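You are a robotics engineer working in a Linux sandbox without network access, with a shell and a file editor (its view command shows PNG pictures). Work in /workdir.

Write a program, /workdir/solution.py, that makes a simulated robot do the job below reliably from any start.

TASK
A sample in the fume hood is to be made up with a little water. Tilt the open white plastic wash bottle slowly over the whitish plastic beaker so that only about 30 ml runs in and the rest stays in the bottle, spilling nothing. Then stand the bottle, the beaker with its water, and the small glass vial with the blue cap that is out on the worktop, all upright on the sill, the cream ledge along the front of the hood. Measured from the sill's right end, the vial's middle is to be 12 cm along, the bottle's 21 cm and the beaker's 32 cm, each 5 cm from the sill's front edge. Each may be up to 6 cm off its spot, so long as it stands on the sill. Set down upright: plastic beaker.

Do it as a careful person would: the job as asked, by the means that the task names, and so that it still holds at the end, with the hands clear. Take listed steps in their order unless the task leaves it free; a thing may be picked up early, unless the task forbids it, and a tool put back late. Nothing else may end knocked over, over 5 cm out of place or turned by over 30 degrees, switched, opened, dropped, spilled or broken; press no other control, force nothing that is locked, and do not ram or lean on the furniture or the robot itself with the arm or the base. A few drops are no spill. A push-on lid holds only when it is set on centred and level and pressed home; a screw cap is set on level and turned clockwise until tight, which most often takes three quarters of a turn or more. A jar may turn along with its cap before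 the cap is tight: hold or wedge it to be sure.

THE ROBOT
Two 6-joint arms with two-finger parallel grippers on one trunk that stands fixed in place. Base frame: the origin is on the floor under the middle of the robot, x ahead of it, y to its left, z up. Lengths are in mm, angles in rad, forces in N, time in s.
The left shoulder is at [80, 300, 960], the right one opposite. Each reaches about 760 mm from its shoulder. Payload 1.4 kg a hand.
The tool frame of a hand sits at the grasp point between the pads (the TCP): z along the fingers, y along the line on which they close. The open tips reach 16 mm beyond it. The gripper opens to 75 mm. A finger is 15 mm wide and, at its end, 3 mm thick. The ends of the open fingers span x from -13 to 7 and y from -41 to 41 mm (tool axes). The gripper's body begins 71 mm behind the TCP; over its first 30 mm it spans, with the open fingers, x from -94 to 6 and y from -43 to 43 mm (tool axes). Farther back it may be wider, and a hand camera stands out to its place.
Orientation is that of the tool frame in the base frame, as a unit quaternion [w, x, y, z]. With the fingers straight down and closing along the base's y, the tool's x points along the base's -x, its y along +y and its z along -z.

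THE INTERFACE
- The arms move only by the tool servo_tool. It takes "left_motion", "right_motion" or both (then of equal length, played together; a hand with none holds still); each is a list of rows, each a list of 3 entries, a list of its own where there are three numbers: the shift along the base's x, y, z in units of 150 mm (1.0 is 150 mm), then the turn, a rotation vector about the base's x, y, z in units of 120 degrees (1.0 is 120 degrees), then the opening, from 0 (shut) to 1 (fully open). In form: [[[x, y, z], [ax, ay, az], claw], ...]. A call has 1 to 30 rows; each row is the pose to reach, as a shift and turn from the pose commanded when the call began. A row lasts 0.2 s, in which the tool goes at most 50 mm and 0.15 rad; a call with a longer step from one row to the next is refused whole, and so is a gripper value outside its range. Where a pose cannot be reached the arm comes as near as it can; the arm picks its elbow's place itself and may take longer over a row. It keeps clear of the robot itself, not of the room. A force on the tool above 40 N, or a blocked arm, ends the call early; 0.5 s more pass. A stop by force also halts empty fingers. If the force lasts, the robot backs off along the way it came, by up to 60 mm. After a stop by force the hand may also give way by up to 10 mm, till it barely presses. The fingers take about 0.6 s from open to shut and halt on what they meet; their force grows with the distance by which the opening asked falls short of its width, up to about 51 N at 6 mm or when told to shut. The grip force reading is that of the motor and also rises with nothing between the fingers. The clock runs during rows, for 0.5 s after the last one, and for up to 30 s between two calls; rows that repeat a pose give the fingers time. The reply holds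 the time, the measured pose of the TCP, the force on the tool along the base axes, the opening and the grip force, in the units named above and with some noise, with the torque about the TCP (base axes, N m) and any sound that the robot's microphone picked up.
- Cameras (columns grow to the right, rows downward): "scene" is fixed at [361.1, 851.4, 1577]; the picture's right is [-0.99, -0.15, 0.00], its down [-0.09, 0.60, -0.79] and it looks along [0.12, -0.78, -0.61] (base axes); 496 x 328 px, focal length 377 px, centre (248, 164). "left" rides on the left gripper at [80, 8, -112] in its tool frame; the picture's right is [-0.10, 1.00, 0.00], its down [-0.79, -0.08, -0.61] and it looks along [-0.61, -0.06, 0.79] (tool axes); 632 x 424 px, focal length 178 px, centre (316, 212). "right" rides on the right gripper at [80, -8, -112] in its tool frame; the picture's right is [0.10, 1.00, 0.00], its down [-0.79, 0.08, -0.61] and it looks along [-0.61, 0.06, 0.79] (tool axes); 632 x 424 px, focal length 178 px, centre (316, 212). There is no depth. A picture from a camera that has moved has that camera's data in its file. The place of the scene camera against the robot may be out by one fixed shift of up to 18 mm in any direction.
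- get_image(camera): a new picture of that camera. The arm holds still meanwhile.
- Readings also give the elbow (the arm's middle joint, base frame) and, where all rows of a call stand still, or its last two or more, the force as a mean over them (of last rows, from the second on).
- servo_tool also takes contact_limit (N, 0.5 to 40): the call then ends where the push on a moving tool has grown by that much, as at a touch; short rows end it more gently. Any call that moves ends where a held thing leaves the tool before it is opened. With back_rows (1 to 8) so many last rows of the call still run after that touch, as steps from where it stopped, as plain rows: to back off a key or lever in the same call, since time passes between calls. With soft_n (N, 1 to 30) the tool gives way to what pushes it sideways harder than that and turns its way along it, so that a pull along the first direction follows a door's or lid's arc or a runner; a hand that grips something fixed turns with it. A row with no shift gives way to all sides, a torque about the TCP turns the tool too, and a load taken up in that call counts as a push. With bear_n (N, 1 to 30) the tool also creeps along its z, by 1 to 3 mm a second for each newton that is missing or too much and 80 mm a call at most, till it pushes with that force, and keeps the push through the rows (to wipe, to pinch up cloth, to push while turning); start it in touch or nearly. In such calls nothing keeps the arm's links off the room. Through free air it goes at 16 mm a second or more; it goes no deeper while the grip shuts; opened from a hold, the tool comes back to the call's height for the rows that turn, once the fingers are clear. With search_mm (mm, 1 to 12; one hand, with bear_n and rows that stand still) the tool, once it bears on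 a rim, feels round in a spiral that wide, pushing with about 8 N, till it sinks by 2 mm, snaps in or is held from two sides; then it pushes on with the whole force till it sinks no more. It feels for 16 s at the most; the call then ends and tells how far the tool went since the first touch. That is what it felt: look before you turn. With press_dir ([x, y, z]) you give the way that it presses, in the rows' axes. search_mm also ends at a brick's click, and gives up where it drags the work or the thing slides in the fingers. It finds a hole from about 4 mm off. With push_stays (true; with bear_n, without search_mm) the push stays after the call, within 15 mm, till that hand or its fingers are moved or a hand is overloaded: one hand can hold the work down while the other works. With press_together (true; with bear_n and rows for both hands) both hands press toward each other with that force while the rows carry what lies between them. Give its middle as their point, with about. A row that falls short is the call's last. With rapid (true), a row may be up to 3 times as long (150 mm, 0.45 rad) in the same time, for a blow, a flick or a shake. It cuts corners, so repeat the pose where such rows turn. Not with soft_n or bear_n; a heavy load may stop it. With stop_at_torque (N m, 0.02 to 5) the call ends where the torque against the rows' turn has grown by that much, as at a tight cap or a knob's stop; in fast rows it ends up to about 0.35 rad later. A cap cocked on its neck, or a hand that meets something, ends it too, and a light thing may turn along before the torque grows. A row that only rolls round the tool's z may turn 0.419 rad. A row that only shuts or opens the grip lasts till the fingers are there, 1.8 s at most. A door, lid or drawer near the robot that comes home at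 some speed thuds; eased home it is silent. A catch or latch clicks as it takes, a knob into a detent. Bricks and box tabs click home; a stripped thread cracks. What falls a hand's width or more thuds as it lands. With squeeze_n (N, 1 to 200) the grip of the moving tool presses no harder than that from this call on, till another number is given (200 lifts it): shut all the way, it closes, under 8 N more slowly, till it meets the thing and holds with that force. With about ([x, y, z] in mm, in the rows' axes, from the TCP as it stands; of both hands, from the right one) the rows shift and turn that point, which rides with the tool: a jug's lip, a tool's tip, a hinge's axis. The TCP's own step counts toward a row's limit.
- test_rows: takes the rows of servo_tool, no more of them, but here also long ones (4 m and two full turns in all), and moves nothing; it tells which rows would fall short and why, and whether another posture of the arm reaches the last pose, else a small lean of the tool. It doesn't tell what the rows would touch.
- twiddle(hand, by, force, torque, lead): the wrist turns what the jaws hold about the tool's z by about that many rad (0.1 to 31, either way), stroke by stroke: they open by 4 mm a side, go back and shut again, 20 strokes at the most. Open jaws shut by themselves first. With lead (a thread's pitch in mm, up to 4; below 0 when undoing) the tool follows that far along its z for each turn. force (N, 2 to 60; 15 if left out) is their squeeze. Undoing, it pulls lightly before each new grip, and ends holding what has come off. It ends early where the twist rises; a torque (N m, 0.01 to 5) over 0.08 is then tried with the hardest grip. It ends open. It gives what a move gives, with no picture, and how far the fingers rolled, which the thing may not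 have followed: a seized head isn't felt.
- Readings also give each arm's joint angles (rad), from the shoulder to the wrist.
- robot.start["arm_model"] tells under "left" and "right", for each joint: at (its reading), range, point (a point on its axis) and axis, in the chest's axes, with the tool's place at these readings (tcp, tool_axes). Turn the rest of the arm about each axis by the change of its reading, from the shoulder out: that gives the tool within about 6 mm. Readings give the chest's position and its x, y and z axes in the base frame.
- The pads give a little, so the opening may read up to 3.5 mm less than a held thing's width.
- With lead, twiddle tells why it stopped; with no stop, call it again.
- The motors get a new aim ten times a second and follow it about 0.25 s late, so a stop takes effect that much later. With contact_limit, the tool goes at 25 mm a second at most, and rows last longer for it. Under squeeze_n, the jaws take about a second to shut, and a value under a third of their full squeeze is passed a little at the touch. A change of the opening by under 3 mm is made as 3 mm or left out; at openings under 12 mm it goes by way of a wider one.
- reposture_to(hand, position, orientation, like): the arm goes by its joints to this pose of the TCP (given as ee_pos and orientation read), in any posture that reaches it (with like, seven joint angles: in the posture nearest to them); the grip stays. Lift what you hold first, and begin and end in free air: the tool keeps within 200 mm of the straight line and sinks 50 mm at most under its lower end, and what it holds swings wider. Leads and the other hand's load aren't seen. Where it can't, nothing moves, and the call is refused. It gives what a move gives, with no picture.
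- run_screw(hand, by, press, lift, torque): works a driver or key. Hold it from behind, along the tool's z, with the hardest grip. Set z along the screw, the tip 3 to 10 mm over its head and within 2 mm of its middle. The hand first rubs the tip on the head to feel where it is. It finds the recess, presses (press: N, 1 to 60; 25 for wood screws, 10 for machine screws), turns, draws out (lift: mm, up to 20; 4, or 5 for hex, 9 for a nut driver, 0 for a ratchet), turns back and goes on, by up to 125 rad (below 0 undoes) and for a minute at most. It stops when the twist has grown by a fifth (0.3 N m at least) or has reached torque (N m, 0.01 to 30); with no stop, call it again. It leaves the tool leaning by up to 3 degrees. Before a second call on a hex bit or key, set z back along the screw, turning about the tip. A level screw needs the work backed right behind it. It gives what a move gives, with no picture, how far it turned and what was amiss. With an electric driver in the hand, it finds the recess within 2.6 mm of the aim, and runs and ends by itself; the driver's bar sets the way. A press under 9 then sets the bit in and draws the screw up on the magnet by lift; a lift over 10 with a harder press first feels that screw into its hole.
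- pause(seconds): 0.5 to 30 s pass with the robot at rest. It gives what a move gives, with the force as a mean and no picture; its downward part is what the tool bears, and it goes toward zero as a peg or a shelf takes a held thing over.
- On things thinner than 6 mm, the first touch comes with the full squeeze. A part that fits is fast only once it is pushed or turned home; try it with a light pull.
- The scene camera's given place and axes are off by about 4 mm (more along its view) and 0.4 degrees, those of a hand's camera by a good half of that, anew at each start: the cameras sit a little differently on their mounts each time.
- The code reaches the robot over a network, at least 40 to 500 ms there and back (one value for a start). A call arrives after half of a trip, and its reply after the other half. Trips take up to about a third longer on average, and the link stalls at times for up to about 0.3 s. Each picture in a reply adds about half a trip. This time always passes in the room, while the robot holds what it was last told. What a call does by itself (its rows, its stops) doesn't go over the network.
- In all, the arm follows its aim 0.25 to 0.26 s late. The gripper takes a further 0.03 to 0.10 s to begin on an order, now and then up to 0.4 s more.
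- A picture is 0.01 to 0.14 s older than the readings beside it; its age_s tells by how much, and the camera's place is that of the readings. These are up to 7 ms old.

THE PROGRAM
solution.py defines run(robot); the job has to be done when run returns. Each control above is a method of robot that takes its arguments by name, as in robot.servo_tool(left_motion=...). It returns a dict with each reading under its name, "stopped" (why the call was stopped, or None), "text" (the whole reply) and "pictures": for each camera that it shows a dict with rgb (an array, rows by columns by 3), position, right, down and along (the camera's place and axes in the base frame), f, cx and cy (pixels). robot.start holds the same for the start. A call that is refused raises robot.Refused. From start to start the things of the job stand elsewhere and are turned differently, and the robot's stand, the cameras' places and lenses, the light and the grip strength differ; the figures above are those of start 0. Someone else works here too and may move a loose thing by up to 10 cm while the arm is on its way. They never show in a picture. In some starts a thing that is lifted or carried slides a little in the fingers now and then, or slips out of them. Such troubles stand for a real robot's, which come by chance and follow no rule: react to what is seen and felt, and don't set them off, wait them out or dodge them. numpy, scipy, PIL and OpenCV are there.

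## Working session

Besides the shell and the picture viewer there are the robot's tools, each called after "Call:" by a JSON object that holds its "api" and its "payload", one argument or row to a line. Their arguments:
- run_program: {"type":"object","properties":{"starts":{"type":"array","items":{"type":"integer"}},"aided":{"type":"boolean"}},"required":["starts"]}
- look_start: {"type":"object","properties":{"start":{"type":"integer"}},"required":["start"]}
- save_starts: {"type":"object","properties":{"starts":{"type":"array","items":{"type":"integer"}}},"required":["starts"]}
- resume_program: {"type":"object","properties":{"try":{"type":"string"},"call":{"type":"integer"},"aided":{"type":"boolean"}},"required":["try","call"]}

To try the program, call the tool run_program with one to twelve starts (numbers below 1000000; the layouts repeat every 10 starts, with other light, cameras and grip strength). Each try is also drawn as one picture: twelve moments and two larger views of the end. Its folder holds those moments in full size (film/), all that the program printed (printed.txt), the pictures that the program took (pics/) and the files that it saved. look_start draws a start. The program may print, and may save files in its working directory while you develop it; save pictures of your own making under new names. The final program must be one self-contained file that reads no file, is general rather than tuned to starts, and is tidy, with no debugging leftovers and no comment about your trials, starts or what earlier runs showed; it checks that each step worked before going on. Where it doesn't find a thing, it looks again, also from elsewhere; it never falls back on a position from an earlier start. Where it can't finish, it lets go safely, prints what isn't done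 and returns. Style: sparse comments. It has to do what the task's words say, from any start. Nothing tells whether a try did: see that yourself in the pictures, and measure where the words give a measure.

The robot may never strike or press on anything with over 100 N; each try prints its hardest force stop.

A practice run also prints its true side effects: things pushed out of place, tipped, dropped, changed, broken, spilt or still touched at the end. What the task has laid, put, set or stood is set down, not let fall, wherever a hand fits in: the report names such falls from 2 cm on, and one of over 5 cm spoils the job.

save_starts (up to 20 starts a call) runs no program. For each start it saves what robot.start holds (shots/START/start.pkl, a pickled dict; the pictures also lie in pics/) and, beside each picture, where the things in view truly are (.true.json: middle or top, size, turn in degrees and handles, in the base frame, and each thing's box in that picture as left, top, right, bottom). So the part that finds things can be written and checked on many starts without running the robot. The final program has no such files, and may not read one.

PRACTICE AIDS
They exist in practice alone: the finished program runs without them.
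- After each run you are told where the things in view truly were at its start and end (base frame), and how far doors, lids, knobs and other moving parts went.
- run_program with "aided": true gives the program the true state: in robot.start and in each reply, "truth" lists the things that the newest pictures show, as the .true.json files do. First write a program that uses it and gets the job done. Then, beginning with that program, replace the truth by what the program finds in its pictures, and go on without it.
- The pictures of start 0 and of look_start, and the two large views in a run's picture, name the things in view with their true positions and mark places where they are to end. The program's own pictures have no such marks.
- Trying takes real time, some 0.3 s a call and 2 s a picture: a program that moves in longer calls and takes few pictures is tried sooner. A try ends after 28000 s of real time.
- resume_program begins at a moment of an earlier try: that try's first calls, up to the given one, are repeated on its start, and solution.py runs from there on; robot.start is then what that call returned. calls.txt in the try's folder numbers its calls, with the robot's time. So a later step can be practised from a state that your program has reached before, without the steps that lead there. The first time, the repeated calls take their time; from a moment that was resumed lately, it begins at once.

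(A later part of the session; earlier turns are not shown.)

View /workdir/v/a.png

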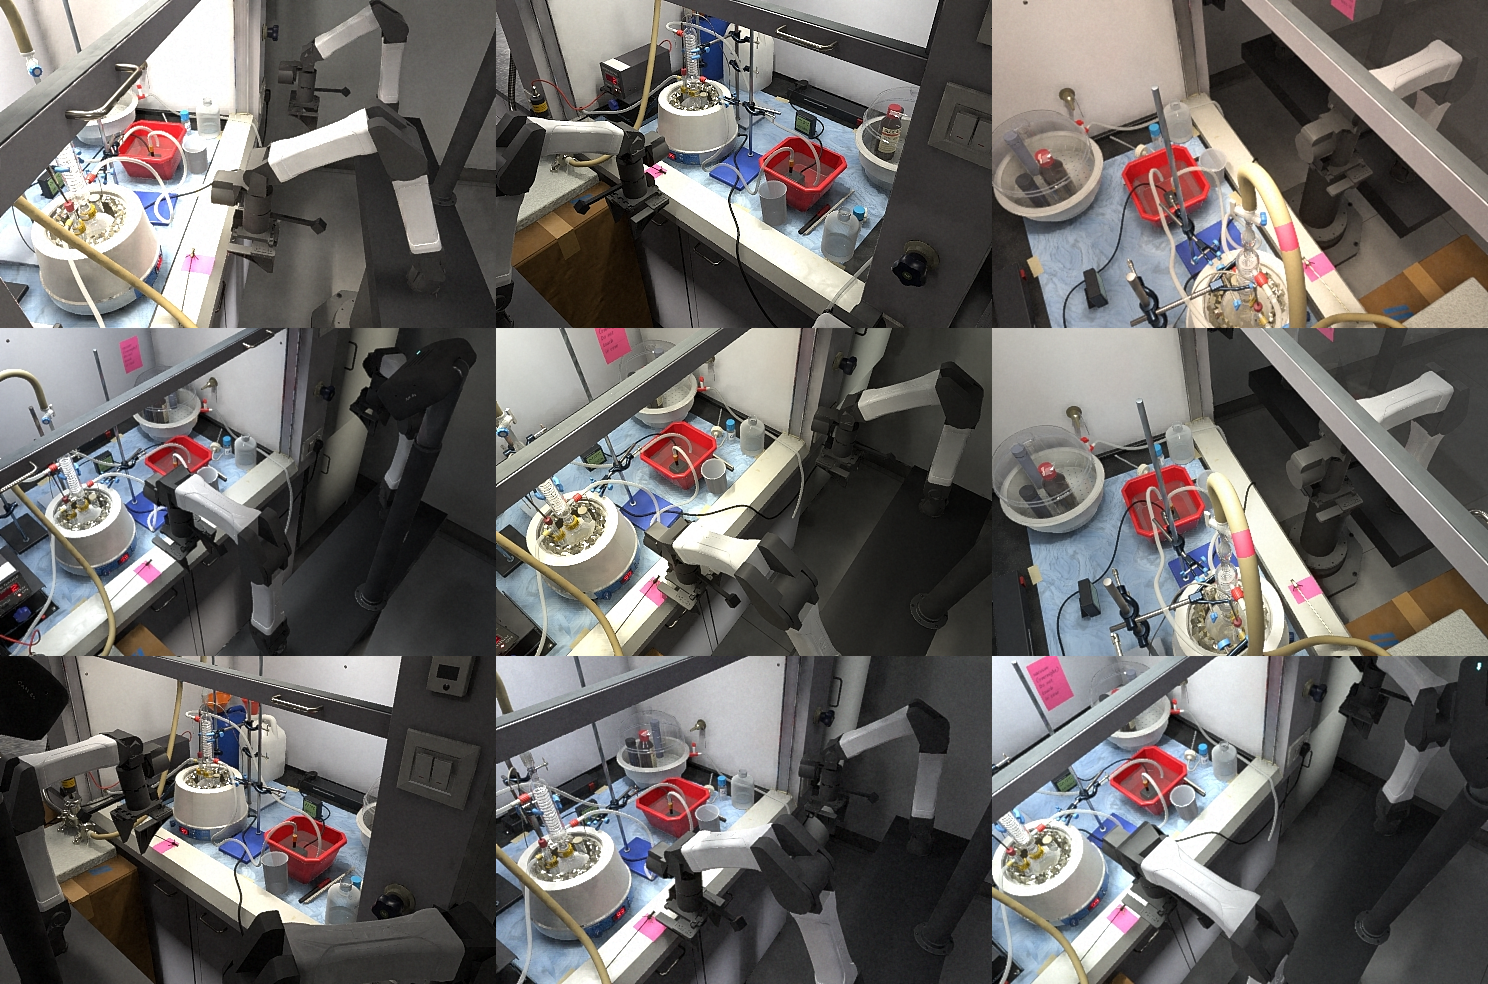

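View /workdir/v/b.png

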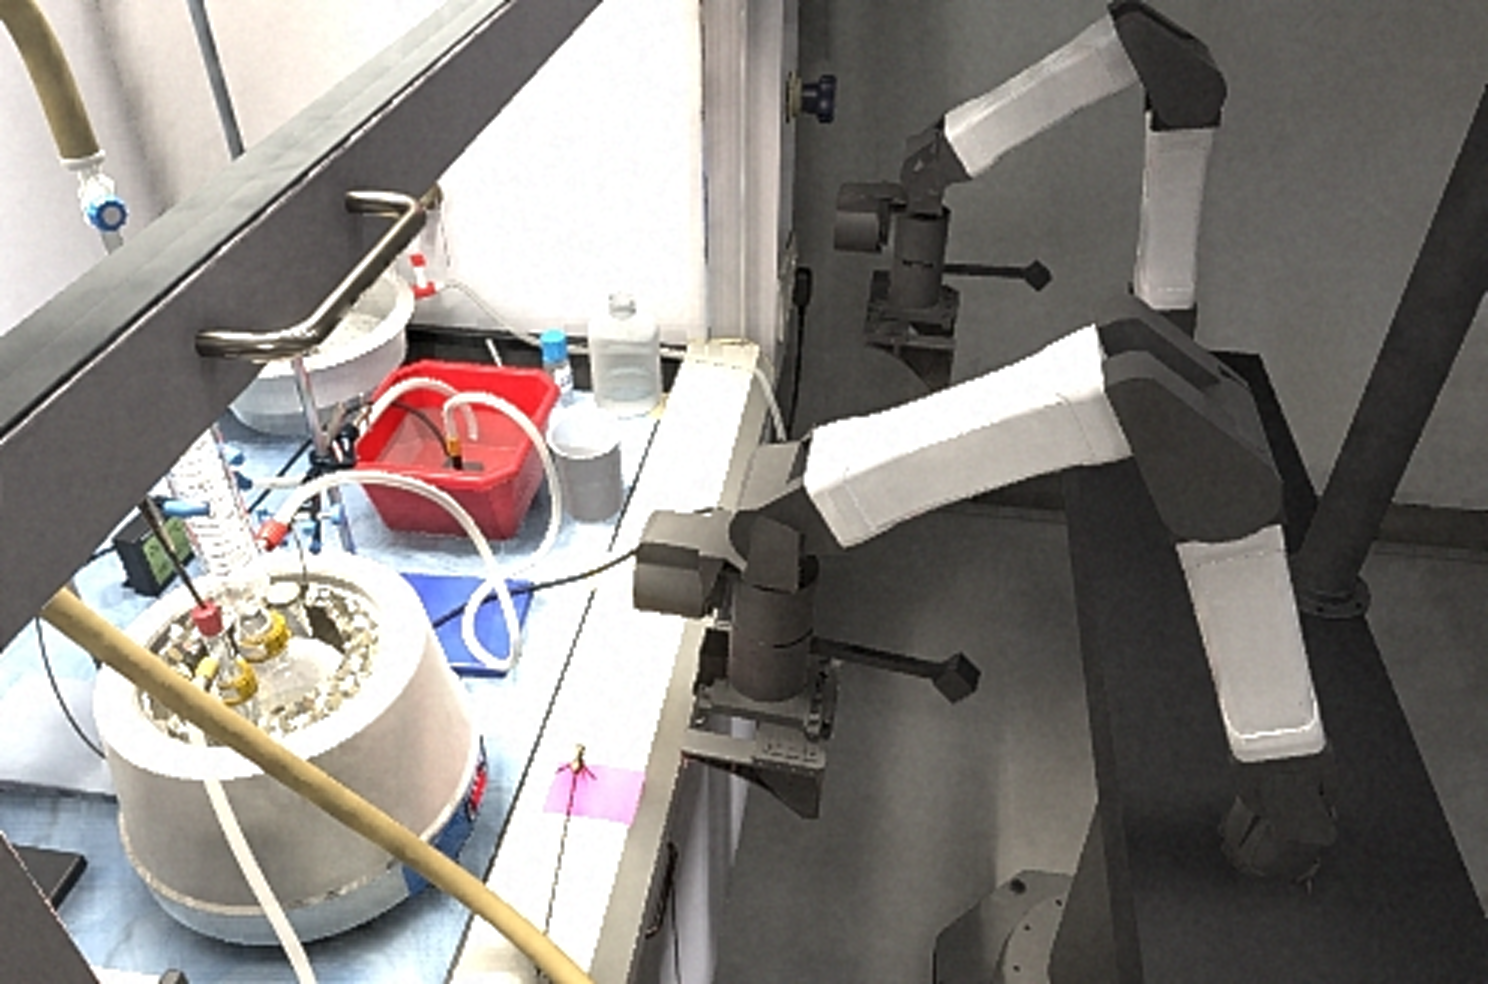

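```bash
cd /workdir; cat > dev/zoom.py <<'E'
import json,pickle,cv2,numpy as np
def proj(p,X):
    d=np.asarray(X,float)-p['position']
    z=d@p['along']
    return np.stack([p['cx']+p['f']*(d@p['right'])/z,p['cy']+p['f']*(d@p['down'])/z],-1)
out=[]
for s in [1,11,4,6,8,9,2,13,18]:
    d=pickle.load(open(f'shots/{s}/start.pkl','rb'))
    p=d['pictures']['scene']
    th={t['name']:t for t in json.load(open(f'shots/{s}/pics/000_scene.true.json'))['things']}
    c=(np.array(th['wash bottle']['centre'])+th['plastic beaker']['centre'])/2
    u,v=proj(p,c)
    M=np.array([[4,0,260-4*u],[0,4,220-4*v]])
    out.append(cv2.warpAffine(p['rgb'][...,::-1],M,(520,440),flags=cv2.INTER_CUBIC))
cv2.imwrite('v/a.png',np.vstack([np.hstack(out[i:i+3]) for i in (0,3,6)]))
E
python3 dev/zoom.py; python3 -c "
import json
for s in [0,1,2,3,6]:
    th={}
    for c in ['scene','left','right']:
        for t in json.load(open(f'shots/{s}/pics/000_{c}.true.json'))['things']: th[t['name']]=t
    if s in (1,3,6):
      print(s)
      for n,t in th.items(): print('  ',{k:v for k,v in t.items() if k!='box'})
"
```

```text
1
   {'name': 'wash bottle', 'centre': [652.0, -135.0, 960.0], 'size': [74.0, 74.0, 126.0], 'yaw': 86.0, 'tilt': 0, 'foot_top_z': [896.0, 1023.0]}
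   {'name': 'plastic beaker', 'centre': [637.0, 36.0, 946.0], 'size': [68.0, 65.0, 94.0], 'yaw': -90.0, 'tilt': 7, 'foot_top_z': [895.0, 998.0]}
   {'name': 'hood sill', 'top': [564.0, 150.0, 918.0], 'size': [600.0, 60.0], 'yaw': -90.0}
   {'name': 'sample vial', 'centre': [720.0, -140.0, 936.0], 'size': [27.0, 27.0, 80.0], 'yaw': -90.0, 'tilt': 0, 'foot_top_z': [896.0, 976.0]}
   {'name': 'pink sill note', 'centre': [548.0, 371.0, 917.0], 'size': [47.0, 64.0, 3.0], 'yaw': -90.0, 'tilt': 0, 'foot_top_z': [915.0, 919.0]}
   {'name': 'steel cannula', 'centre': [556.0, 425.0, 923.0], 'size': [173.0, 32.0, 10.0], 'yaw': -83.0, 'tilt': 13, 'foot_top_z': [914.0, 932.0]}
   {'name': 'mantle plug', 'centre': [489.0, -343.0, 944.0], 'size': [42.0, 58.0, 40.0], 'yaw': -90.0, 'tilt': 90, 'foot_top_z': [915.0, 973.0]}
   {'name': 'stirrer knob', 'centre': [631.0, 448.0, 919.0], 'handles': [[630.0, 448.0, 919.0]], 'moves': 'turns', 'axis': [0.91, -0.41, 0.0], 'pivot': [637.0, 445.0, 919.0], 'now': 120.0, 'shut_open': [0.0, 240.0]}
   {'name': 'desiccator tube', 'centre': [602.0, -213.0, 848.0], 'corners': [[869.0, -222.0, 984.0], [490.0, -200.0, 588.0], [480.0, -211.0, 751.0], [861.0, -229.0, 985.0]], 'top_z': 985.0}
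   {'name': 'water feed hose', 'centre': [685.0, 186.0, 997.0], 'corners': [[752.0, 69.0, 1014.0], [744.0, 333.0, 1118.0], [635.0, 268.0, 938.0], [651.0, 95.0, 967.0]], 'top_z': 1118.0}
   {'name': 'nitrogen knob', 'centre': [465.0, -328.0, 1177.0], 'handles': [[460.0, -328.0, 1177.0]], 'moves': 'turns', 'axis': [-1.0, 0.0, 0.0], 'pivot': [500.0, -328.0, 1177.0], 'now': 0.0, 'shut_open': [0.0, 180.0]}
   {'name': 'blue retort stand', 'centre': [728.0, 215.0, 1166.0], 'size': [118.0, 157.0, 538.0], 'yaw': -90.0, 'tilt': 0, 'foot_top_z': [896.0, 1435.0]}
   {'name': 'mantle cord', 'centre': [567.0, -18.0, 850.0], 'corners': [[830.0, 293.0, 925.0], [821.0, 299.0, 926.0], [479.0, -344.0, 904.0], [479.0, -344.0, 904.0]], 'top_z': 934.0}
   {'name': 'heating mantle', 'centre': [745.0, 397.0, 976.0], 'size': [234.0, 234.0, 159.0], 'yaw': -90.0, 'tilt': 0, 'foot_top_z': [896.0, 1055.0]}
   {'name': 'three-neck flask', 'centre': [745.0, 397.0, 1011.0], 'size': [102.0, 102.0, 121.0], 'yaw': -90.0, 'tilt': 0, 'foot_top_z': [950.0, 1072.0]}
   {'name': 'packing slab', 'centre': [353.0, 682.0, 839.0], 'size': [262.0, 270.0, 37.0], 'yaw': -90.0, 'tilt': 0, 'foot_top_z': [820.0, 857.0]}
3
   {'name': 'wash bottle', 'centre': [548.0, -154.0, 960.0], 'size': [74.0, 74.0, 126.0], 'yaw': -90.0, 'tilt': 0, 'foot_top_z': [896.0, 1023.0]}
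   {'name': 'plastic beaker', 'centre': [537.0, 36.0, 946.0], 'size': [68.0, 65.0, 94.0], 'yaw': -90.0, 'tilt': 7, 'foot_top_z': [895.0, 998.0]}
   {'name': 'hood sill', 'top': [464.0, 150.0, 918.0], 'size': [600.0, 60.0], 'yaw': -90.0}
   {'name': 'sample vial', 'centre': [620.0, -140.0, 936.0], 'size': [27.0, 27.0, 80.0], 'yaw': -90.0, 'tilt': 0, 'foot_top_z': [896.0, 976.0]}
   {'name': 'pink sill note', 'centre': [448.0, 371.0, 917.0], 'size': [47.0, 64.0, 3.0], 'yaw': -90.0, 'tilt': 0, 'foot_top_z': [915.0, 919.0]}
   {'name': 'steel cannula', 'centre': [456.0, 425.0, 923.0], 'size': [173.0, 32.0, 10.0], 'yaw': -83.0, 'tilt': 13, 'foot_top_z': [914.0, 932.0]}
   {'name': 'mantle plug', 'centre': [389.0, -343.0, 944.0], 'size': [42.0, 58.0, 40.0], 'yaw': -90.0, 'tilt': 90, 'foot_top_z': [915.0, 973.0]}
   {'name': 'mantle socket switch', 'centre': [391.0, -310.0, 959.0], 'handles': [[388.0, -310.0, 959.0]], 'moves': 'turns', 'axis': [0.0, -1.0, 0.0], 'pivot': [391.0, -310.0, 959.0], 'now': -0.5, 'shut_open': [-8.0, 8.0]}
   {'name': 'nitrogen knob', 'centre': [365.0, -328.0, 1177.0], 'handles': [[360.0, -328.0, 1177.0]], 'moves': 'turns', 'axis': [-1.0, 0.0, 0.0], 'pivot': [400.0, -328.0, 1177.0], 'now': 0.0, 'shut_open': [0.0, 180.0]}
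   {'name': 'stirrer knob', 'centre': [531.0, 448.0, 919.0], 'handles': [[530.0, 448.0, 919.0]], 'moves': 'turns', 'axis': [0.91, -0.41, 0.0], 'pivot': [537.0, 445.0, 919.0], 'now': 120.0, 'shut_open': [0.0, 240.0]}
   {'name': 'water feed hose', 'centre': [585.0, 186.0, 997.0], 'corners': [[652.0, 69.0, 1014.0], [644.0, 333.0, 1118.0], [535.0, 268.0, 938.0], [551.0, 95.0, 967.0]], 'top_z': 1118.0}
   {'name': 'large joint clip', 'centre': [637.0, 397.0, 1069.0], 'size': [36.0, 21.0, 19.0], 'yaw': -90.0, 'tilt': 0, 'foot_top_z': [1060.0, 1078.0], 'handles': [[630.0, 397.0, 1070.0]]}
   {'name': 'rubber septum', 'centre': [646.0, 362.0, 1066.0], 'size': [21.0, 21.0, 15.0], 'yaw': -90.0, 'tilt': 0, 'foot_top_z': [1059.0, 1074.0]}
   {'name': 'blue retort stand', 'centre': [628.0, 215.0, 1166.0], 'size': [118.0, 157.0, 538.0], 'yaw': -90.0, 'tilt': 0, 'foot_top_z': [896.0, 1435.0]}
   {'name': 'foil collar', 'centre': [645.0, 397.0, 1045.0], 'size': [144.0, 137.0, 15.0], 'yaw': -90.0, 'tilt': 0, 'foot_top_z': [1038.0, 1052.0]}
   {'name': 'three-neck flask', 'centre': [645.0, 397.0, 1011.0], 'size': [102.0, 102.0, 121.0], 'yaw': -90.0, 'tilt': 0, 'foot_top_z': [950.0, 1072.0]}
6
   {'name': 'wash bottle', 'centre': [548.0, -154.0, 960.0], 'size': [74.0, 74.0, 126.0], 'yaw': -90.0, 'tilt': 0, 'foot_top_z': [896.0, 1023.0]}
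   {'name': 'plastic beaker', 'centre': [537.0, 36.0, 946.0], 'size': [68.0, 65.0, 94.0], 'yaw': -90.0, 'tilt': 7, 'foot_top_z': [895.0, 998.0]}
   {'name': 'hood sill', 'top': [464.0, 150.0, 918.0], 'size': [600.0, 60.0], 'yaw': -90.0}
   {'name': 'sample vial', 'centre': [620.0, -140.0, 936.0], 'size': [27.0, 27.0, 80.0], 'yaw': -90.0, 'tilt': 0, 'foot_top_z': [896.0, 976.0]}
   {'name': 'pink sill note', 'centre': [448.0, 371.0, 917.0], 'size': [47.0, 64.0, 3.0], 'yaw': -90.0, 'tilt': 0, 'foot_top_z': [915.0, 919.0]}
   {'name': 'steel cannula', 'centre': [456.0, 425.0, 923.0], 'size': [173.0, 32.0, 10.0], 'yaw': -83.0, 'tilt': 13, 'foot_top_z': [914.0, 932.0]}
   {'name': 'mantle socket switch', 'centre': [391.0, -310.0, 959.0], 'handles': [[388.0, -310.0, 959.0]], 'moves': 'turns', 'axis': [0.0, -1.0, 0.0], 'pivot': [391.0, -310.0, 959.0], 'now': -4.4, 'shut_open': [-8.0, 8.0]}
   {'name': 'nitrogen knob', 'centre': [365.0, -328.0, 1177.0], 'handles': [[360.0, -328.0, 1177.0]], 'moves': 'turns', 'axis': [-1.0, 0.0, 0.0], 'pivot': [400.0, -328.0, 1177.0], 'now': 0.0, 'shut_open': [0.0, 180.0]}
   {'name': 'stirrer knob', 'centre': [531.0, 448.0, 919.0], 'handles': [[530.0, 448.0, 919.0]], 'moves': 'turns', 'axis': [0.91, -0.41, 0.0], 'pivot': [537.0, 445.0, 919.0], 'now': 120.0, 'shut_open': [0.0, 240.0]}
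   {'name': 'water feed hose', 'centre': [585.0, 186.0, 997.0], 'corners': [[652.0, 69.0, 1014.0], [644.0, 333.0, 1118.0], [535.0, 268.0, 938.0], [551.0, 95.0, 967.0]], 'top_z': 1118.0}
   {'name': 'large joint clip', 'centre': [637.0, 397.0, 1069.0], 'size': [36.0, 21.0, 19.0], 'yaw': -90.0, 'tilt': 0, 'foot_top_z': [1060.0, 1078.0], 'handles': [[630.0, 397.0, 1070.0]]}
   {'name': 'blue retort stand', 'centre': [628.0, 215.0, 1166.0], 'size': [118.0, 157.0, 538.0], 'yaw': -90.0, 'tilt': 0, 'foot_top_z': [896.0, 1435.0]}
   {'name': 'foil collar', 'centre': [645.0, 397.0, 1045.0], 'size': [144.0, 137.0, 15.0], 'yaw': -90.0, 'tilt': 0, 'foot_top_z': [1038.0, 1052.0]}
   {'name': 'three-neck flask', 'centre': [645.0, 397.0, 1011.0], 'size': [102.0, 102.0, 121.0], 'yaw': -90.0, 'tilt': 0, 'foot_top_z': [950.0, 1072.0]}
   {'name': 'small joint clip', 'centre': [639.0, 432.0, 1064.0], 'size': [29.0, 17.0, 19.0], 'yaw': -90.0, 'tilt': 0, 'foot_top_z': [1055.0, 1073.0], 'handles': [[633.0, 432.0, 1065.0]]}
   {'name': 'heating mantle', 'centre': [645.0, 397.0, 976.0], 'size': [234.0, 234.0, 159.0], 'yaw': -90.0, 'tilt': 0, 'foot_top_z': [896.0, 1055.0]}
```

View /workdir/v/a.png

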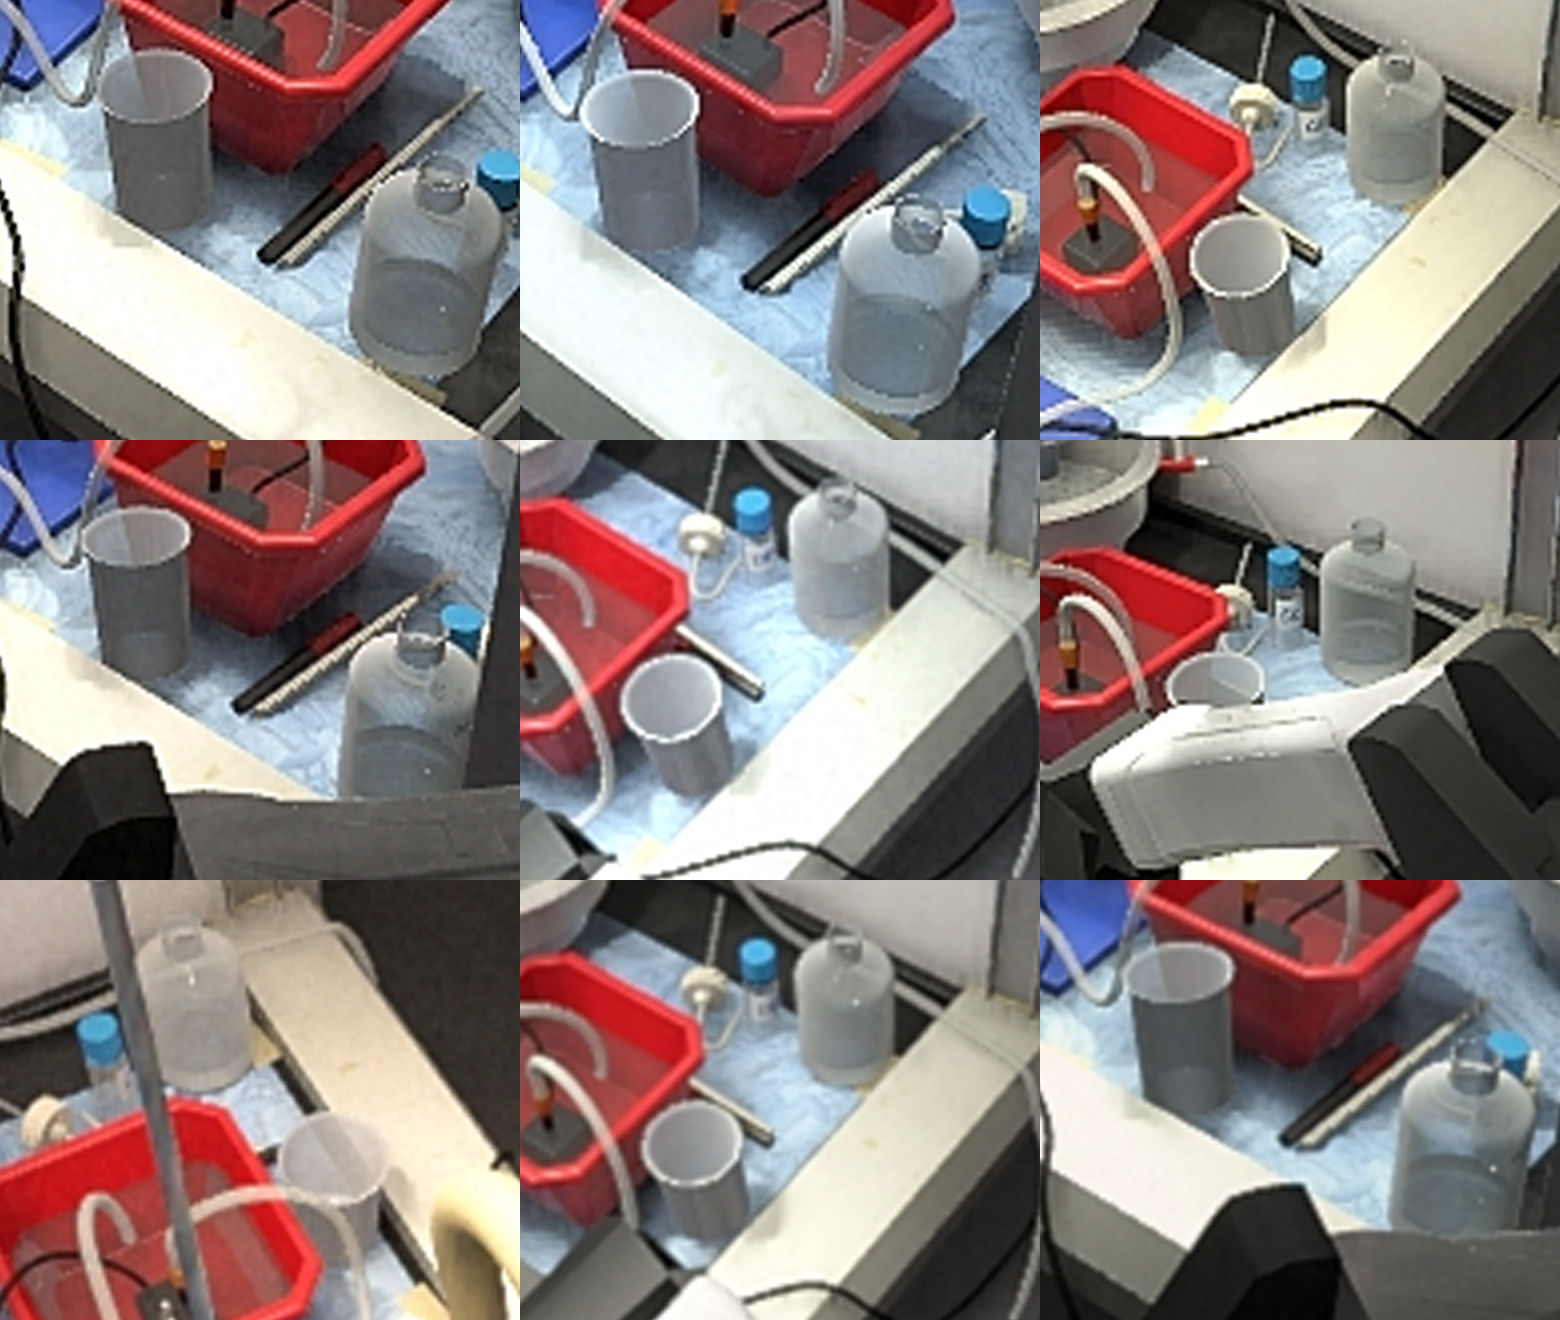

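```bash
cd /workdir; cat > dev/kin.py <<'E'
import pickle,numpy as np
from scipy.spatial.transform import Rotation as Rot
from scipy.optimize import least_squares
M=pickle.load(open('/workdir/shots/0/start.pkl','rb'))['arm_model']
def fk(side,q,full=False):
    m=M[side]; R=np.eye(3); t=np.zeros(3); pts=[]
    for i in range(7):
        a=np.array(m['axis'][i]); p=np.array(m['point'][i])
        pts.append(R@p+t+[0,0,960])
        if i==2: continue
        r=Rot.from_rotvec(a/np.linalg.norm(a)*(q[i]-m['at'][i])).as_matrix()
        t=R@(p-r@p)+t; R=R@r
    P=R@np.array(m['tcp'])+t+[0,0,960]; T=R@np.array(m['tool_axes']).T
    return (P,T,pts) if full else (P,T)
def ik(side,P,T,q0=None):
    m=M[side]; idx=[0,1,3,4,5,6]
    lo=np.array(m['range'])[idx,0]; hi=np.array(m['range'])[idx,1]
    q0=np.array(m['at'] if q0 is None else q0)[idx]
    def ex(x):
        q=np.zeros(7); q[idx]=x; return q
    def f(x):
        p,t=fk(side,ex(x))
        return np.r_[p-P,200*Rot.from_matrix(t@T.T).as_rotvec()]
    r=least_squares(f,np.clip(q0,lo+1e-3,hi-1e-3),bounds=(lo,hi))
    return ex(r.x),np.linalg.norm(r.fun)
def ori(yaw,pitch,roll=0):
    base=np.array([[0,0,1.],[0,1,0],[-1,0,0]])
    return Rot.from_euler('ZYX',[yaw,pitch,roll],degrees=True).as_matrix()@base
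if __name__=='__main__':
    np.set_printoptions(precision=2,suppress=True)
    for side,P,o in [('right',[648,-154,1012],(0,0)),('right',[648,-154,1012],(0,20)),('right',[548,-154,1012],(0,0)),('right',[548,-154,1012],(0,20)),('right',[455,-50,1034],(0,0)),('right',[455,-50,1034],(20,20)),
      ('right',[720,-140,965],(0,45)),('right',[720,-140,965],(0,70)),('right',[455,-140,985],(0,45)),('right',[350,-150,1100],(0,45)),('right',[300,-200,1100],(0,45)),('left',[300,200,1100],(-30,45)),('left',[637,36,970],(-25,40)),('right',[637,0,1020],(20,0,-90)),('right',[537,0,1020],(20,0,-90))]:
        q,e=ik(side,np.array(P,float),ori(*o)); print(side,P,o,q,round(e,1),fk(side,q,True)[2][3],fk(side,q,True)[2][4])
E
python3 dev/kin.py
cat > dev/lib0.py <<'E'
import numpy as np, pickle, cv2
from scipy.spatial.transform import Rotation as Rot
def ori(yaw,pitch,roll=0):
    base=np.array([[0,0,1.],[0,1,0],[-1,0,0]])
    return Rot.from_euler('ZYX',[yaw,pitch,roll],degrees=True).as_matrix()@base
class B:
    def __init__(s,robot):
        s.r=robot; s.s=robot.start; s.claw={'left':1.,'right':1.}; s.log=[]
    def pose(s,h):
        q=s.s[h+'_orientation']
        return np.array(s.s[h+'_ee_pos']),Rot.from_quat([q[1],q[2],q[3],q[0]]).as_matrix()
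    def go(s,tg,speed=35,turn=.12,hold=1,**kw):
        d={}; n=1
        for h,(p,R) in tg.items():
            p0,R0=s.pose(h)
            dp=np.array(p)-p0; dr=Rot.from_matrix(R@R0.T).as_rotvec(); d[h]=(dp,dr)
            n=max(n,int(np.ceil(np.linalg.norm(dp)/speed)),int(np.ceil(np.linalg.norm(dr)/turn)))
        k=int(np.ceil(n/28)); n=int(np.ceil(n/k))
        for j in range(k):
            a={}
            for h,(dp,dr) in d.items():
                a[h+'_motion']=[[(dp/k*min(1,(i+1)/n)/150).tolist(),(dr/k*min(1,(i+1)/n)/np.radians(120)).tolist(),s.claw[h]] for i in range(n+(hold if j==k-1 else 0))]
            s.s=s.r.servo_tool(**a,**kw)
            if s.s['stopped']: print('STOP',s.s['stopped']); break
        for h,(p,R) in tg.items():
            p0,R0=s.pose(h); print(h,'err',np.round(p0-p,1),np.round(np.degrees(Rot.from_matrix(R0@R.T).as_rotvec()),1),'F',s.s[h+'_wrist_force'],'w',s.s[h+'_width'],'t',s.s['clock'],list(s.s.get('pictures',{})))
    def grip(s,h,c,n=1,**kw):
        s.claw[h]=c
        s.s=s.r.servo_tool(**{h+'_motion':[[[0,0,0],[0,0,0],c]]*n},**kw)
        print('grip',s.s[h+'_width'],s.s[h+'_finger_force'],s.s['stopped'])
    def pic(s,c,tag=''):
        r=s.r.get_image(camera=c)
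        s.log.append(dict(tag=tag,cam=c,pic=r['pictures'][c],state={k:v for k,v in s.s.items() if k not in('pictures','text')},truth=r.get('truth')))
        return r
    def save(s):
        pickle.dump(s.log,open('log.pkl','wb'))
E
cat dev/lib0.py > solution.py; cat >> solution.py <<'E'
def run(robot):
    b=B(robot)
    pl,Rl=b.pose('left'); pr,Rr=b.pose('right')
    b.go({'left':([340,300,1080],Rl),'right':([300,-280,1080],Rr)})
    print(b.s['text'])
    b.go({'left':([400,220,1080],ori(-30,45)),'right':([400,-200,1080],ori(15,45))})
    r=b.pic('left'); print(r['text']); print(r.keys()); b.pic('right'); b.pic('scene')
    b.go({'left':([520,110,1040],ori(-30,35)),'right':([520,-160,1060],ori(10,35))})
    b.pic('left'); b.pic('right')
    b.go({'left':([560,80,1030],ori(-30,25)),'right':([570,-160,1040],ori(5,15))})
    b.pic('left'); b.pic('right'); b.pic('scene')
    b.go({'left':([420,200,1080],ori(-30,25)),'right':([590,-154,1025],ori(5,5))})
    b.pic('left'); b.pic('right')
    b.go({'right':([600,-100,1080],ori(5,45))})
    b.pic('right')
    b.go({'right':([600,20,1060],ori(15,55))})
    b.pic('right'); b.pic('scene')
    b.save()
E
```

```text
right [648, -154, 1012] (0, 0) [ 0.33  0.54  0.    1.81 -0.78  1.9   0.  ] 0.0 [ 207.69 -248.9  1186.07] [ 411.78 -178.27 1055.95]
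right [648, -154, 1012] (0, 20) [ 0.32  0.53  0.    1.48 -0.08  1.87  0.11] 0.0 [ 206.32 -252.22 1187.46] [ 441.08 -175.53 1136.64]
right [548, -154, 1012] (0, 0) [ 0.43  0.25  0.    2.25 -0.93  2.    0.  ] 0.0 [ 136.89 -265.14 1215.98] [ 314.33 -184.64 1055.95]
right [548, -154, 1012] (0, 20) [ 0.4   0.19  0.    1.96 -0.2   1.94  0.14] 0.0 [ 123.58 -273.26 1219.38] [ 343.34 -180.77 1137.36]
right [455, -50, 1034] (0, 0) [ 0.83  0.14  0.    2.27 -0.85  2.4   0.  ] 0.0 [  98.75 -257.68 1221.3 ] [ 238.78 -104.65 1077.95]
right [455, -50, 1034] (20, 20) [ 0.66 -0.01  0.    2.08 -0.14  1.86  0.11] 0.0 [  74.44 -288.92 1223.96] [ 267.5  -140.51 1158.57]
right [720, -140, 965] (0, 45) [0.27 1.21 0.   0.24 0.81 1.76 0.18] 30.6 [ 317.11 -228.57 1053.49] [ 544.3  -165.44 1142.8 ]
right [720, -140, 965] (0, 70) [0.24 1.19 0.   0.24 1.   1.65 0.21] 95.5 [ 317.06 -236.25 1058.62] [ 544.07 -179.95 1152.82]
right [455, -140, 985] (0, 45) [0.48 0.11 0.   1.84 0.47 1.9  0.35] 0.0 [ 103.02 -277.72 1222.43] [ 324.89 -162.69 1189.01]
right [350, -150, 1100] (0, 45) [ 0.63 -0.19  0.    1.65  1.01  2.    0.48] 0.0 [  35.68 -317.95 1219.14] [ 226.15 -177.61 1306.32]
right [300, -200, 1100] (0, 45) [ 0.58 -0.44  0.    1.82  1.07  1.97  0.43] 0.0 [ -17.75 -350.65 1198.65] [ 173.68 -226.02 1305.39]
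left [300, 200, 1100] (-30, 45) [ 0.33 -0.49  0.    1.86  1.    1.43 -0.14] 0.0 [ -39.15  334.01 1192.67] [ 176.09  260.11 1301.56]
left [637, 36, 970] (-25, 40) [ 0.43  0.91  0.    0.75  0.61  1.56 -0.01] 0.0 [ 268.52  204.9  1121.11] [ 495.6   101.43 1158.21]
right [637, 0, 1020] (20, 0, -90) [ 0.61  0.77  0.    1.57 -0.78  1.83 -1.57] 0.0 [ 227.56 -182.54 1148.64] [ 405.11  -58.06 1019.98]
right [537, 0, 1020] (20, 0, -90) [ 0.75  0.54  0.    2.   -0.96  1.97 -1.57] 0.0 [ 173.26 -194.64 1187.01] [ 311.53  -65.98 1019.98]
```

Call:
{"api": "run_program", "payload": {
  "starts": [0],
  "aided": true
}}

```text
start 0: the program ran to its end; ended at 15 s after 20 calls; force stops 0; side effects: none; picture: runs/002_start0/film.png
truly, at the start (base frame, mm): wash bottle middle [648.0, -154.0, 960.0], turned -90.0 degrees; plastic beaker middle [637.0, 36.0, 946.0], turned -90.0 degrees; hood sill top [564.0, 150.0, 918.0], turned -90.0 degrees; sample vial middle [720.0, -140.0, 936.0], turned -90.0 degrees; pink sill note middle [548.0, 371.0, 917.0], turned -90.0 degrees; steel cannula middle [556.0, 425.0, 923.0], turned -83.0 degrees; mantle plug middle [489.0, -343.0, 944.0], turned -90.0 degrees; stirrer knob middle [631.0, 448.0, 919.0], turned to 120.0 degrees (shut 0.0, open 240.0); desiccator tube middle [602.0, -213.0, 848.0]; water feed hose middle [685.0, 186.0, 997.0]; nitrogen knob middle [465.0, -328.0, 1177.0], turned to 0.0 degrees (shut 0.0, open 180.0); blue retort stand middle [728.0, 215.0, 1166.0], turned -90.0 degrees; mantle cord middle [567.0, -18.0, 850.0]; heating mantle middle [745.0, 397.0, 976.0], turned -90.0 degrees; three-neck flask middle [745.0, 397.0, 1011.0], turned -90.0 degrees; packing slab middle [353.0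, 682.0, 839.0], turned -90.0 degrees
truly, at the end (base frame, mm): wash bottle middle [648.0, -154.0, 960.0], turned -90.0 degrees; plastic beaker middle [637.0, 36.0, 946.0], turned -90.0 degrees; hood sill top [564.0, 150.0, 918.0], turned -90.0 degrees; sample vial middle [720.0, -140.0, 936.0], turned -90.0 degrees; blue cap middle [720.0, -140.0, 969.0], turned -90.0 degrees; red marker middle [697.0, -45.0, 903.0], turned -92.0 degrees; white stirring rod middle [748.0, -59.0, 900.0], turned -93.0 degrees; spout cap middle [781.0, -154.0, 910.0], turned 31.0 degrees; mantle cord middle [567.0, -18.0, 850.0]; desiccator tube middle [602.0, -213.0, 848.0]; red cooling bath middle [762.0, 43.0, 947.0], turned -90.0 degrees; mantle socket switch middle [491.0, -310.0, 959.0], turned to -2.4 degrees (shut -8.0, open 8.0); pink sill note middle [548.0, 371.0, 917.0], turned -90.0 degrees; water pump middle [757.0, 61.0, 946.0], turned -90.0 degrees; water feed hose middle [685.0, 186.0, 997.0]; steel cannula middle [556.0, 425.0, 923.0], turned -83.0 degrees
truly, parts that move: stirrer knob turns from 0 (shut) to 240 (open) degrees: 120 at the start, 120 to 120 on the way, 120 at the end; nitrogen knob turns from 0 (shut) to 180 (open) degrees: 0 at the start, 0 to 0 on the way, 0 at the end; mantle socket switch turns from -8 (shut) to 8 (open) degrees: -0.3 at the start, -8.8 to 4.3 on the way, -2.4 at the end; mantle plus key slides from 0 (shut) to 2 (open) mm: -0 at the start, -0 to -0 on the way, -0 at the end; mantle minus key slides from 0 (shut) to 2 (open) mm: -0 at the start, -0 to -0 on the way, -0 at the end; mantle heat key slides from 0 (shut) to 2 (open) mm: -0 at the start, -0 to -0 on the way, -0 at the end; side clamp screw turns from 0 (shut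) to 180 (open) degrees: 0 at the start, 0 to 0 on the way, 0 at the end
left err [ 16.9  -1.8 -61.7] [ 0.1  0.8 -0.1] F [-0.4, 0.0, -1.8] w 75.0 t 1.6 []
right err [  0.3  -6.  -45.3] [ 0.1 -0.3 -0. ] F [-3.8, -1.3, -2.7] w 75.0 t 1.6 []
clock: 1.6
left_ee_pos: [356.9, 298.2, 1018.3]
left_orientation: [-0.01, 0.004, 1.0, -0.002]
left_wrist_force: [-0.4, 0.0, -1.8]
left_ft_torque: [0.0, -0.04, -0.03]
left_width: 75.0
left_finger_force: 0.0
left_joint angles: [0.003, 0.298, 0.0, 1.333, 1.531, 1.566, -0.003]
left_elbow: [158.1, 300.0, 1212.0]
left hand out of reach, approached as far as the arm can: row 5 (row 5: joint 4 at its end (1 is at the shoulder); short by 32.0 mm and 0.0 rad)
right_ee_pos: [300.3, -286.0, 1034.7]
right_orientation: [0.004, -0.004, 1.0, 0.004]
right_wrist_force: [-3.8, -1.3, -2.7]
right_ft_torque: [-0.01, -0.03, 0.04]
right_width: 75.0
right_finger_force: 0.1
right_joint angles: [0.045, 0.061, 0.0, 1.543, 1.531, 1.562, 0.037]
right_elbow: [96.2, -298.0, 1223.8]
right hand out of reach, approached as far as the arm can: row 5 (row 5: joint 4 at its end (1 is at the shoulder); short by 10.0 mm and 0.0 rad)
left joints allow a turn about the tool's z of: [2.094, -2.094]
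right joints allow a turn about the tool's z of: [1.92, -1.92]
chest position: [0.0, 0.0, 960.0]
chest axes: [[1.0, 0.0, 0.0], [0.0, 1.0, 0.0], [0.0, 0.0, 1.0]]
heard: click, click, click, click
left err [ 0.7  2.9 -0.1] [-0.3 -0.6  0.3] F [2.3, -0.6, 2.6] w 75.0 t 4.0 []
right err [-0.2  1.6  1.7] [-0.   0.9 -0.3] F [1.9, -0.3, 1.0] w 75.0 t 4.0 []
taken
dict_keys(['stopped', 'text', 'taken', 'truth', 'pictures'])
left err [-5.4  1.4 -1.5] [-0.1  0.4 -0.6] F [-4.2, 1.8, -1.0] w 75.0 t 6.5 []
right err [-3.6 -2.7 -0.6] [-0.3 -0.1  0.5] F [-3.4, -1.5, -1.6] w 75.0 t 6.5 []
left err [ 4.2 -1.6  7. ] [-0.2 -0.9  0.4] F [-0.1, 0.5, 1.2] w 75.0 t 8.5 []
right err [5.6 3.  7.8] [ 0.5 -0.8 -0.2] F [0.2, -0.8, 1.7] w 75.0 t 8.5 []
left err [ 5.5 -2.5 -4.7] [-0.2 -0.4 -0. ] F [3.2, -1.8, 2.2] w 75.0 t 11.0 []
right err [ 0.1 -0.2 -0.5] [ 0.2 -0.4 -0.1] F [-0.5, -1.3, 1.1] w 75.0 t 11.0 []
right err [-1.3 -5.3 -2.6] [-0.4 -3.  -0. ] F [-4.6, -2.4, -1.9] w 75.0 t 13.2 []
right err [  -1.9 -122.2   13.3] [  1.6 -12.2  -9.6] F [0.8, -0.7, 1.0] w 75.0 t 14.2 []
```

View /workdir/runs/002_start0/film.png

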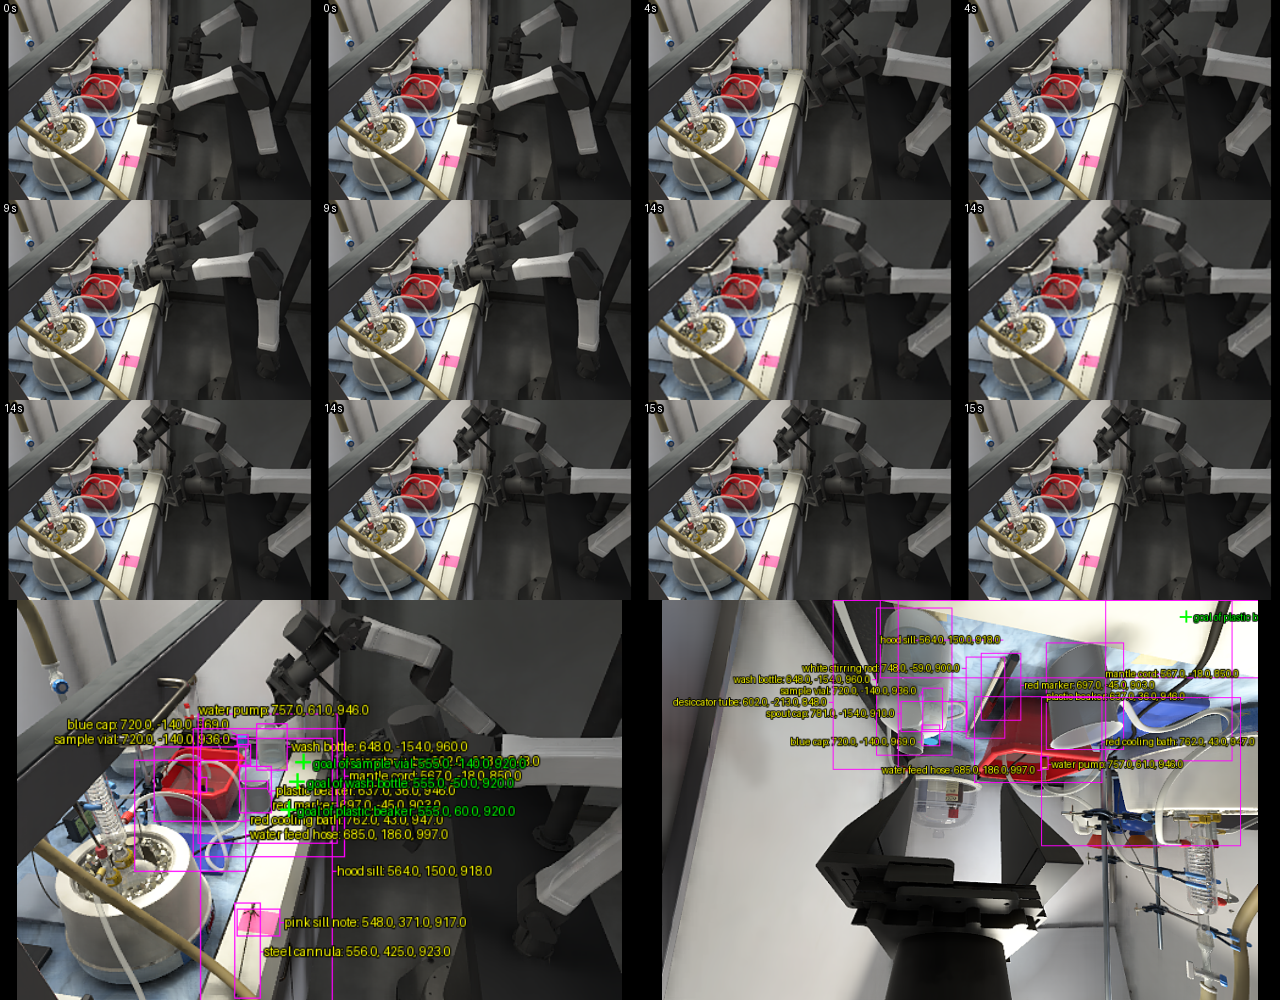

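```bash
cd /workdir; ls runs/002_start0 runs/002_start0/*/; cat runs/002_start0/calls.txt | cut -c1-300
```

```text
runs/002_start0:
calls.txt
film
film.png
log.pkl
pics
printed.txt
solution.py

runs/002_start0/film/:
00_0s.png
01_0s.png
02_4s.png
03_4s.png
04_9s.png
05_9s.png
06_14s.png
07_14s.png
08_14s.png
09_14s.png
10_15s.png
11_15s.png

runs/002_start0/pics/:
000_left.json
000_left.png
000_right.json
000_right.png
000_scene.json
000_scene.png
003_left.json
003_left.png
004_right.json
004_right.png
005_scene.json
005_scene.png
007_left.json
007_left.png
008_right.json
008_right.png
010_left.json
010_left.png
011_right.json
011_right.png
012_scene.json
012_scene.png
014_left.json
014_left.png
015_right.json
015_right.png
017_right.json
017_right.png
020_right.json
020_right.png
021_scene.json
021_scene.png
1 1.6 s servo_tool
2 4.0 s servo_tool
3 4.2 s get_image
4 4.3 s get_image
5 4.5 s get_image
6 6.5 s servo_tool
7 6.6 s get_image
8 6.8 s get_image
9 8.5 s servo_tool
10 8.6 s get_image
11 8.8 s get_image
12 9.0 s get_image
13 11.0 s servo_tool
14 11.1 s get_image
15 11.3 s get_image
16 13.2 s servo_tool
17 13.3 s get_image
18 14.2 s servo_tool
19 14.3 s get_image
20 14.5 s get_image
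```

```bash
cd /workdir; cat > dev/mont.py <<'E'
import sys,cv2,numpy as np,os
def mont(ims,cols,out,scale=1):
    h=max(i.shape[0] for i in ims); w=max(i.shape[1] for i in ims)
    ims=[cv2.copyMakeBorder(i,0,h-i.shape[0],0,w-i.shape[1],0) for i in ims]
    while len(ims)%cols: ims.append(np.zeros_like(ims[0]))
    a=np.vstack([np.hstack(ims[i:i+cols]) for i in range(0,len(ims),cols)])
    if scale!=1: a=cv2.resize(a,None,fx=scale,fy=scale,interpolation=cv2.INTER_CUBIC if scale>1 else cv2.INTER_AREA)
    cv2.imwrite(out,a)
if __name__=='__main__':
    cols=int(sys.argv[1]); sc=float(sys.argv[2]); ims=[]
    for f in sys.argv[3:]:
        i=cv2.imread(f)
        if 'scene' not in f and 'film' not in f: i=np.ascontiguousarray(i[::-1,::-1])
        cv2.putText(i,os.path.basename(f),(3,12),0,.4,(0,255,255),1); ims.append(i)
    mont(ims,cols,'/workdir/v/a.png',sc)
E
cd runs/002_start0/pics; python3 /workdir/dev/mont.py 2 1.2 003_left.png 004_right.png 007_left.png 008_right.png 010_left.png 015_right.png
```

```text
(no output)
```

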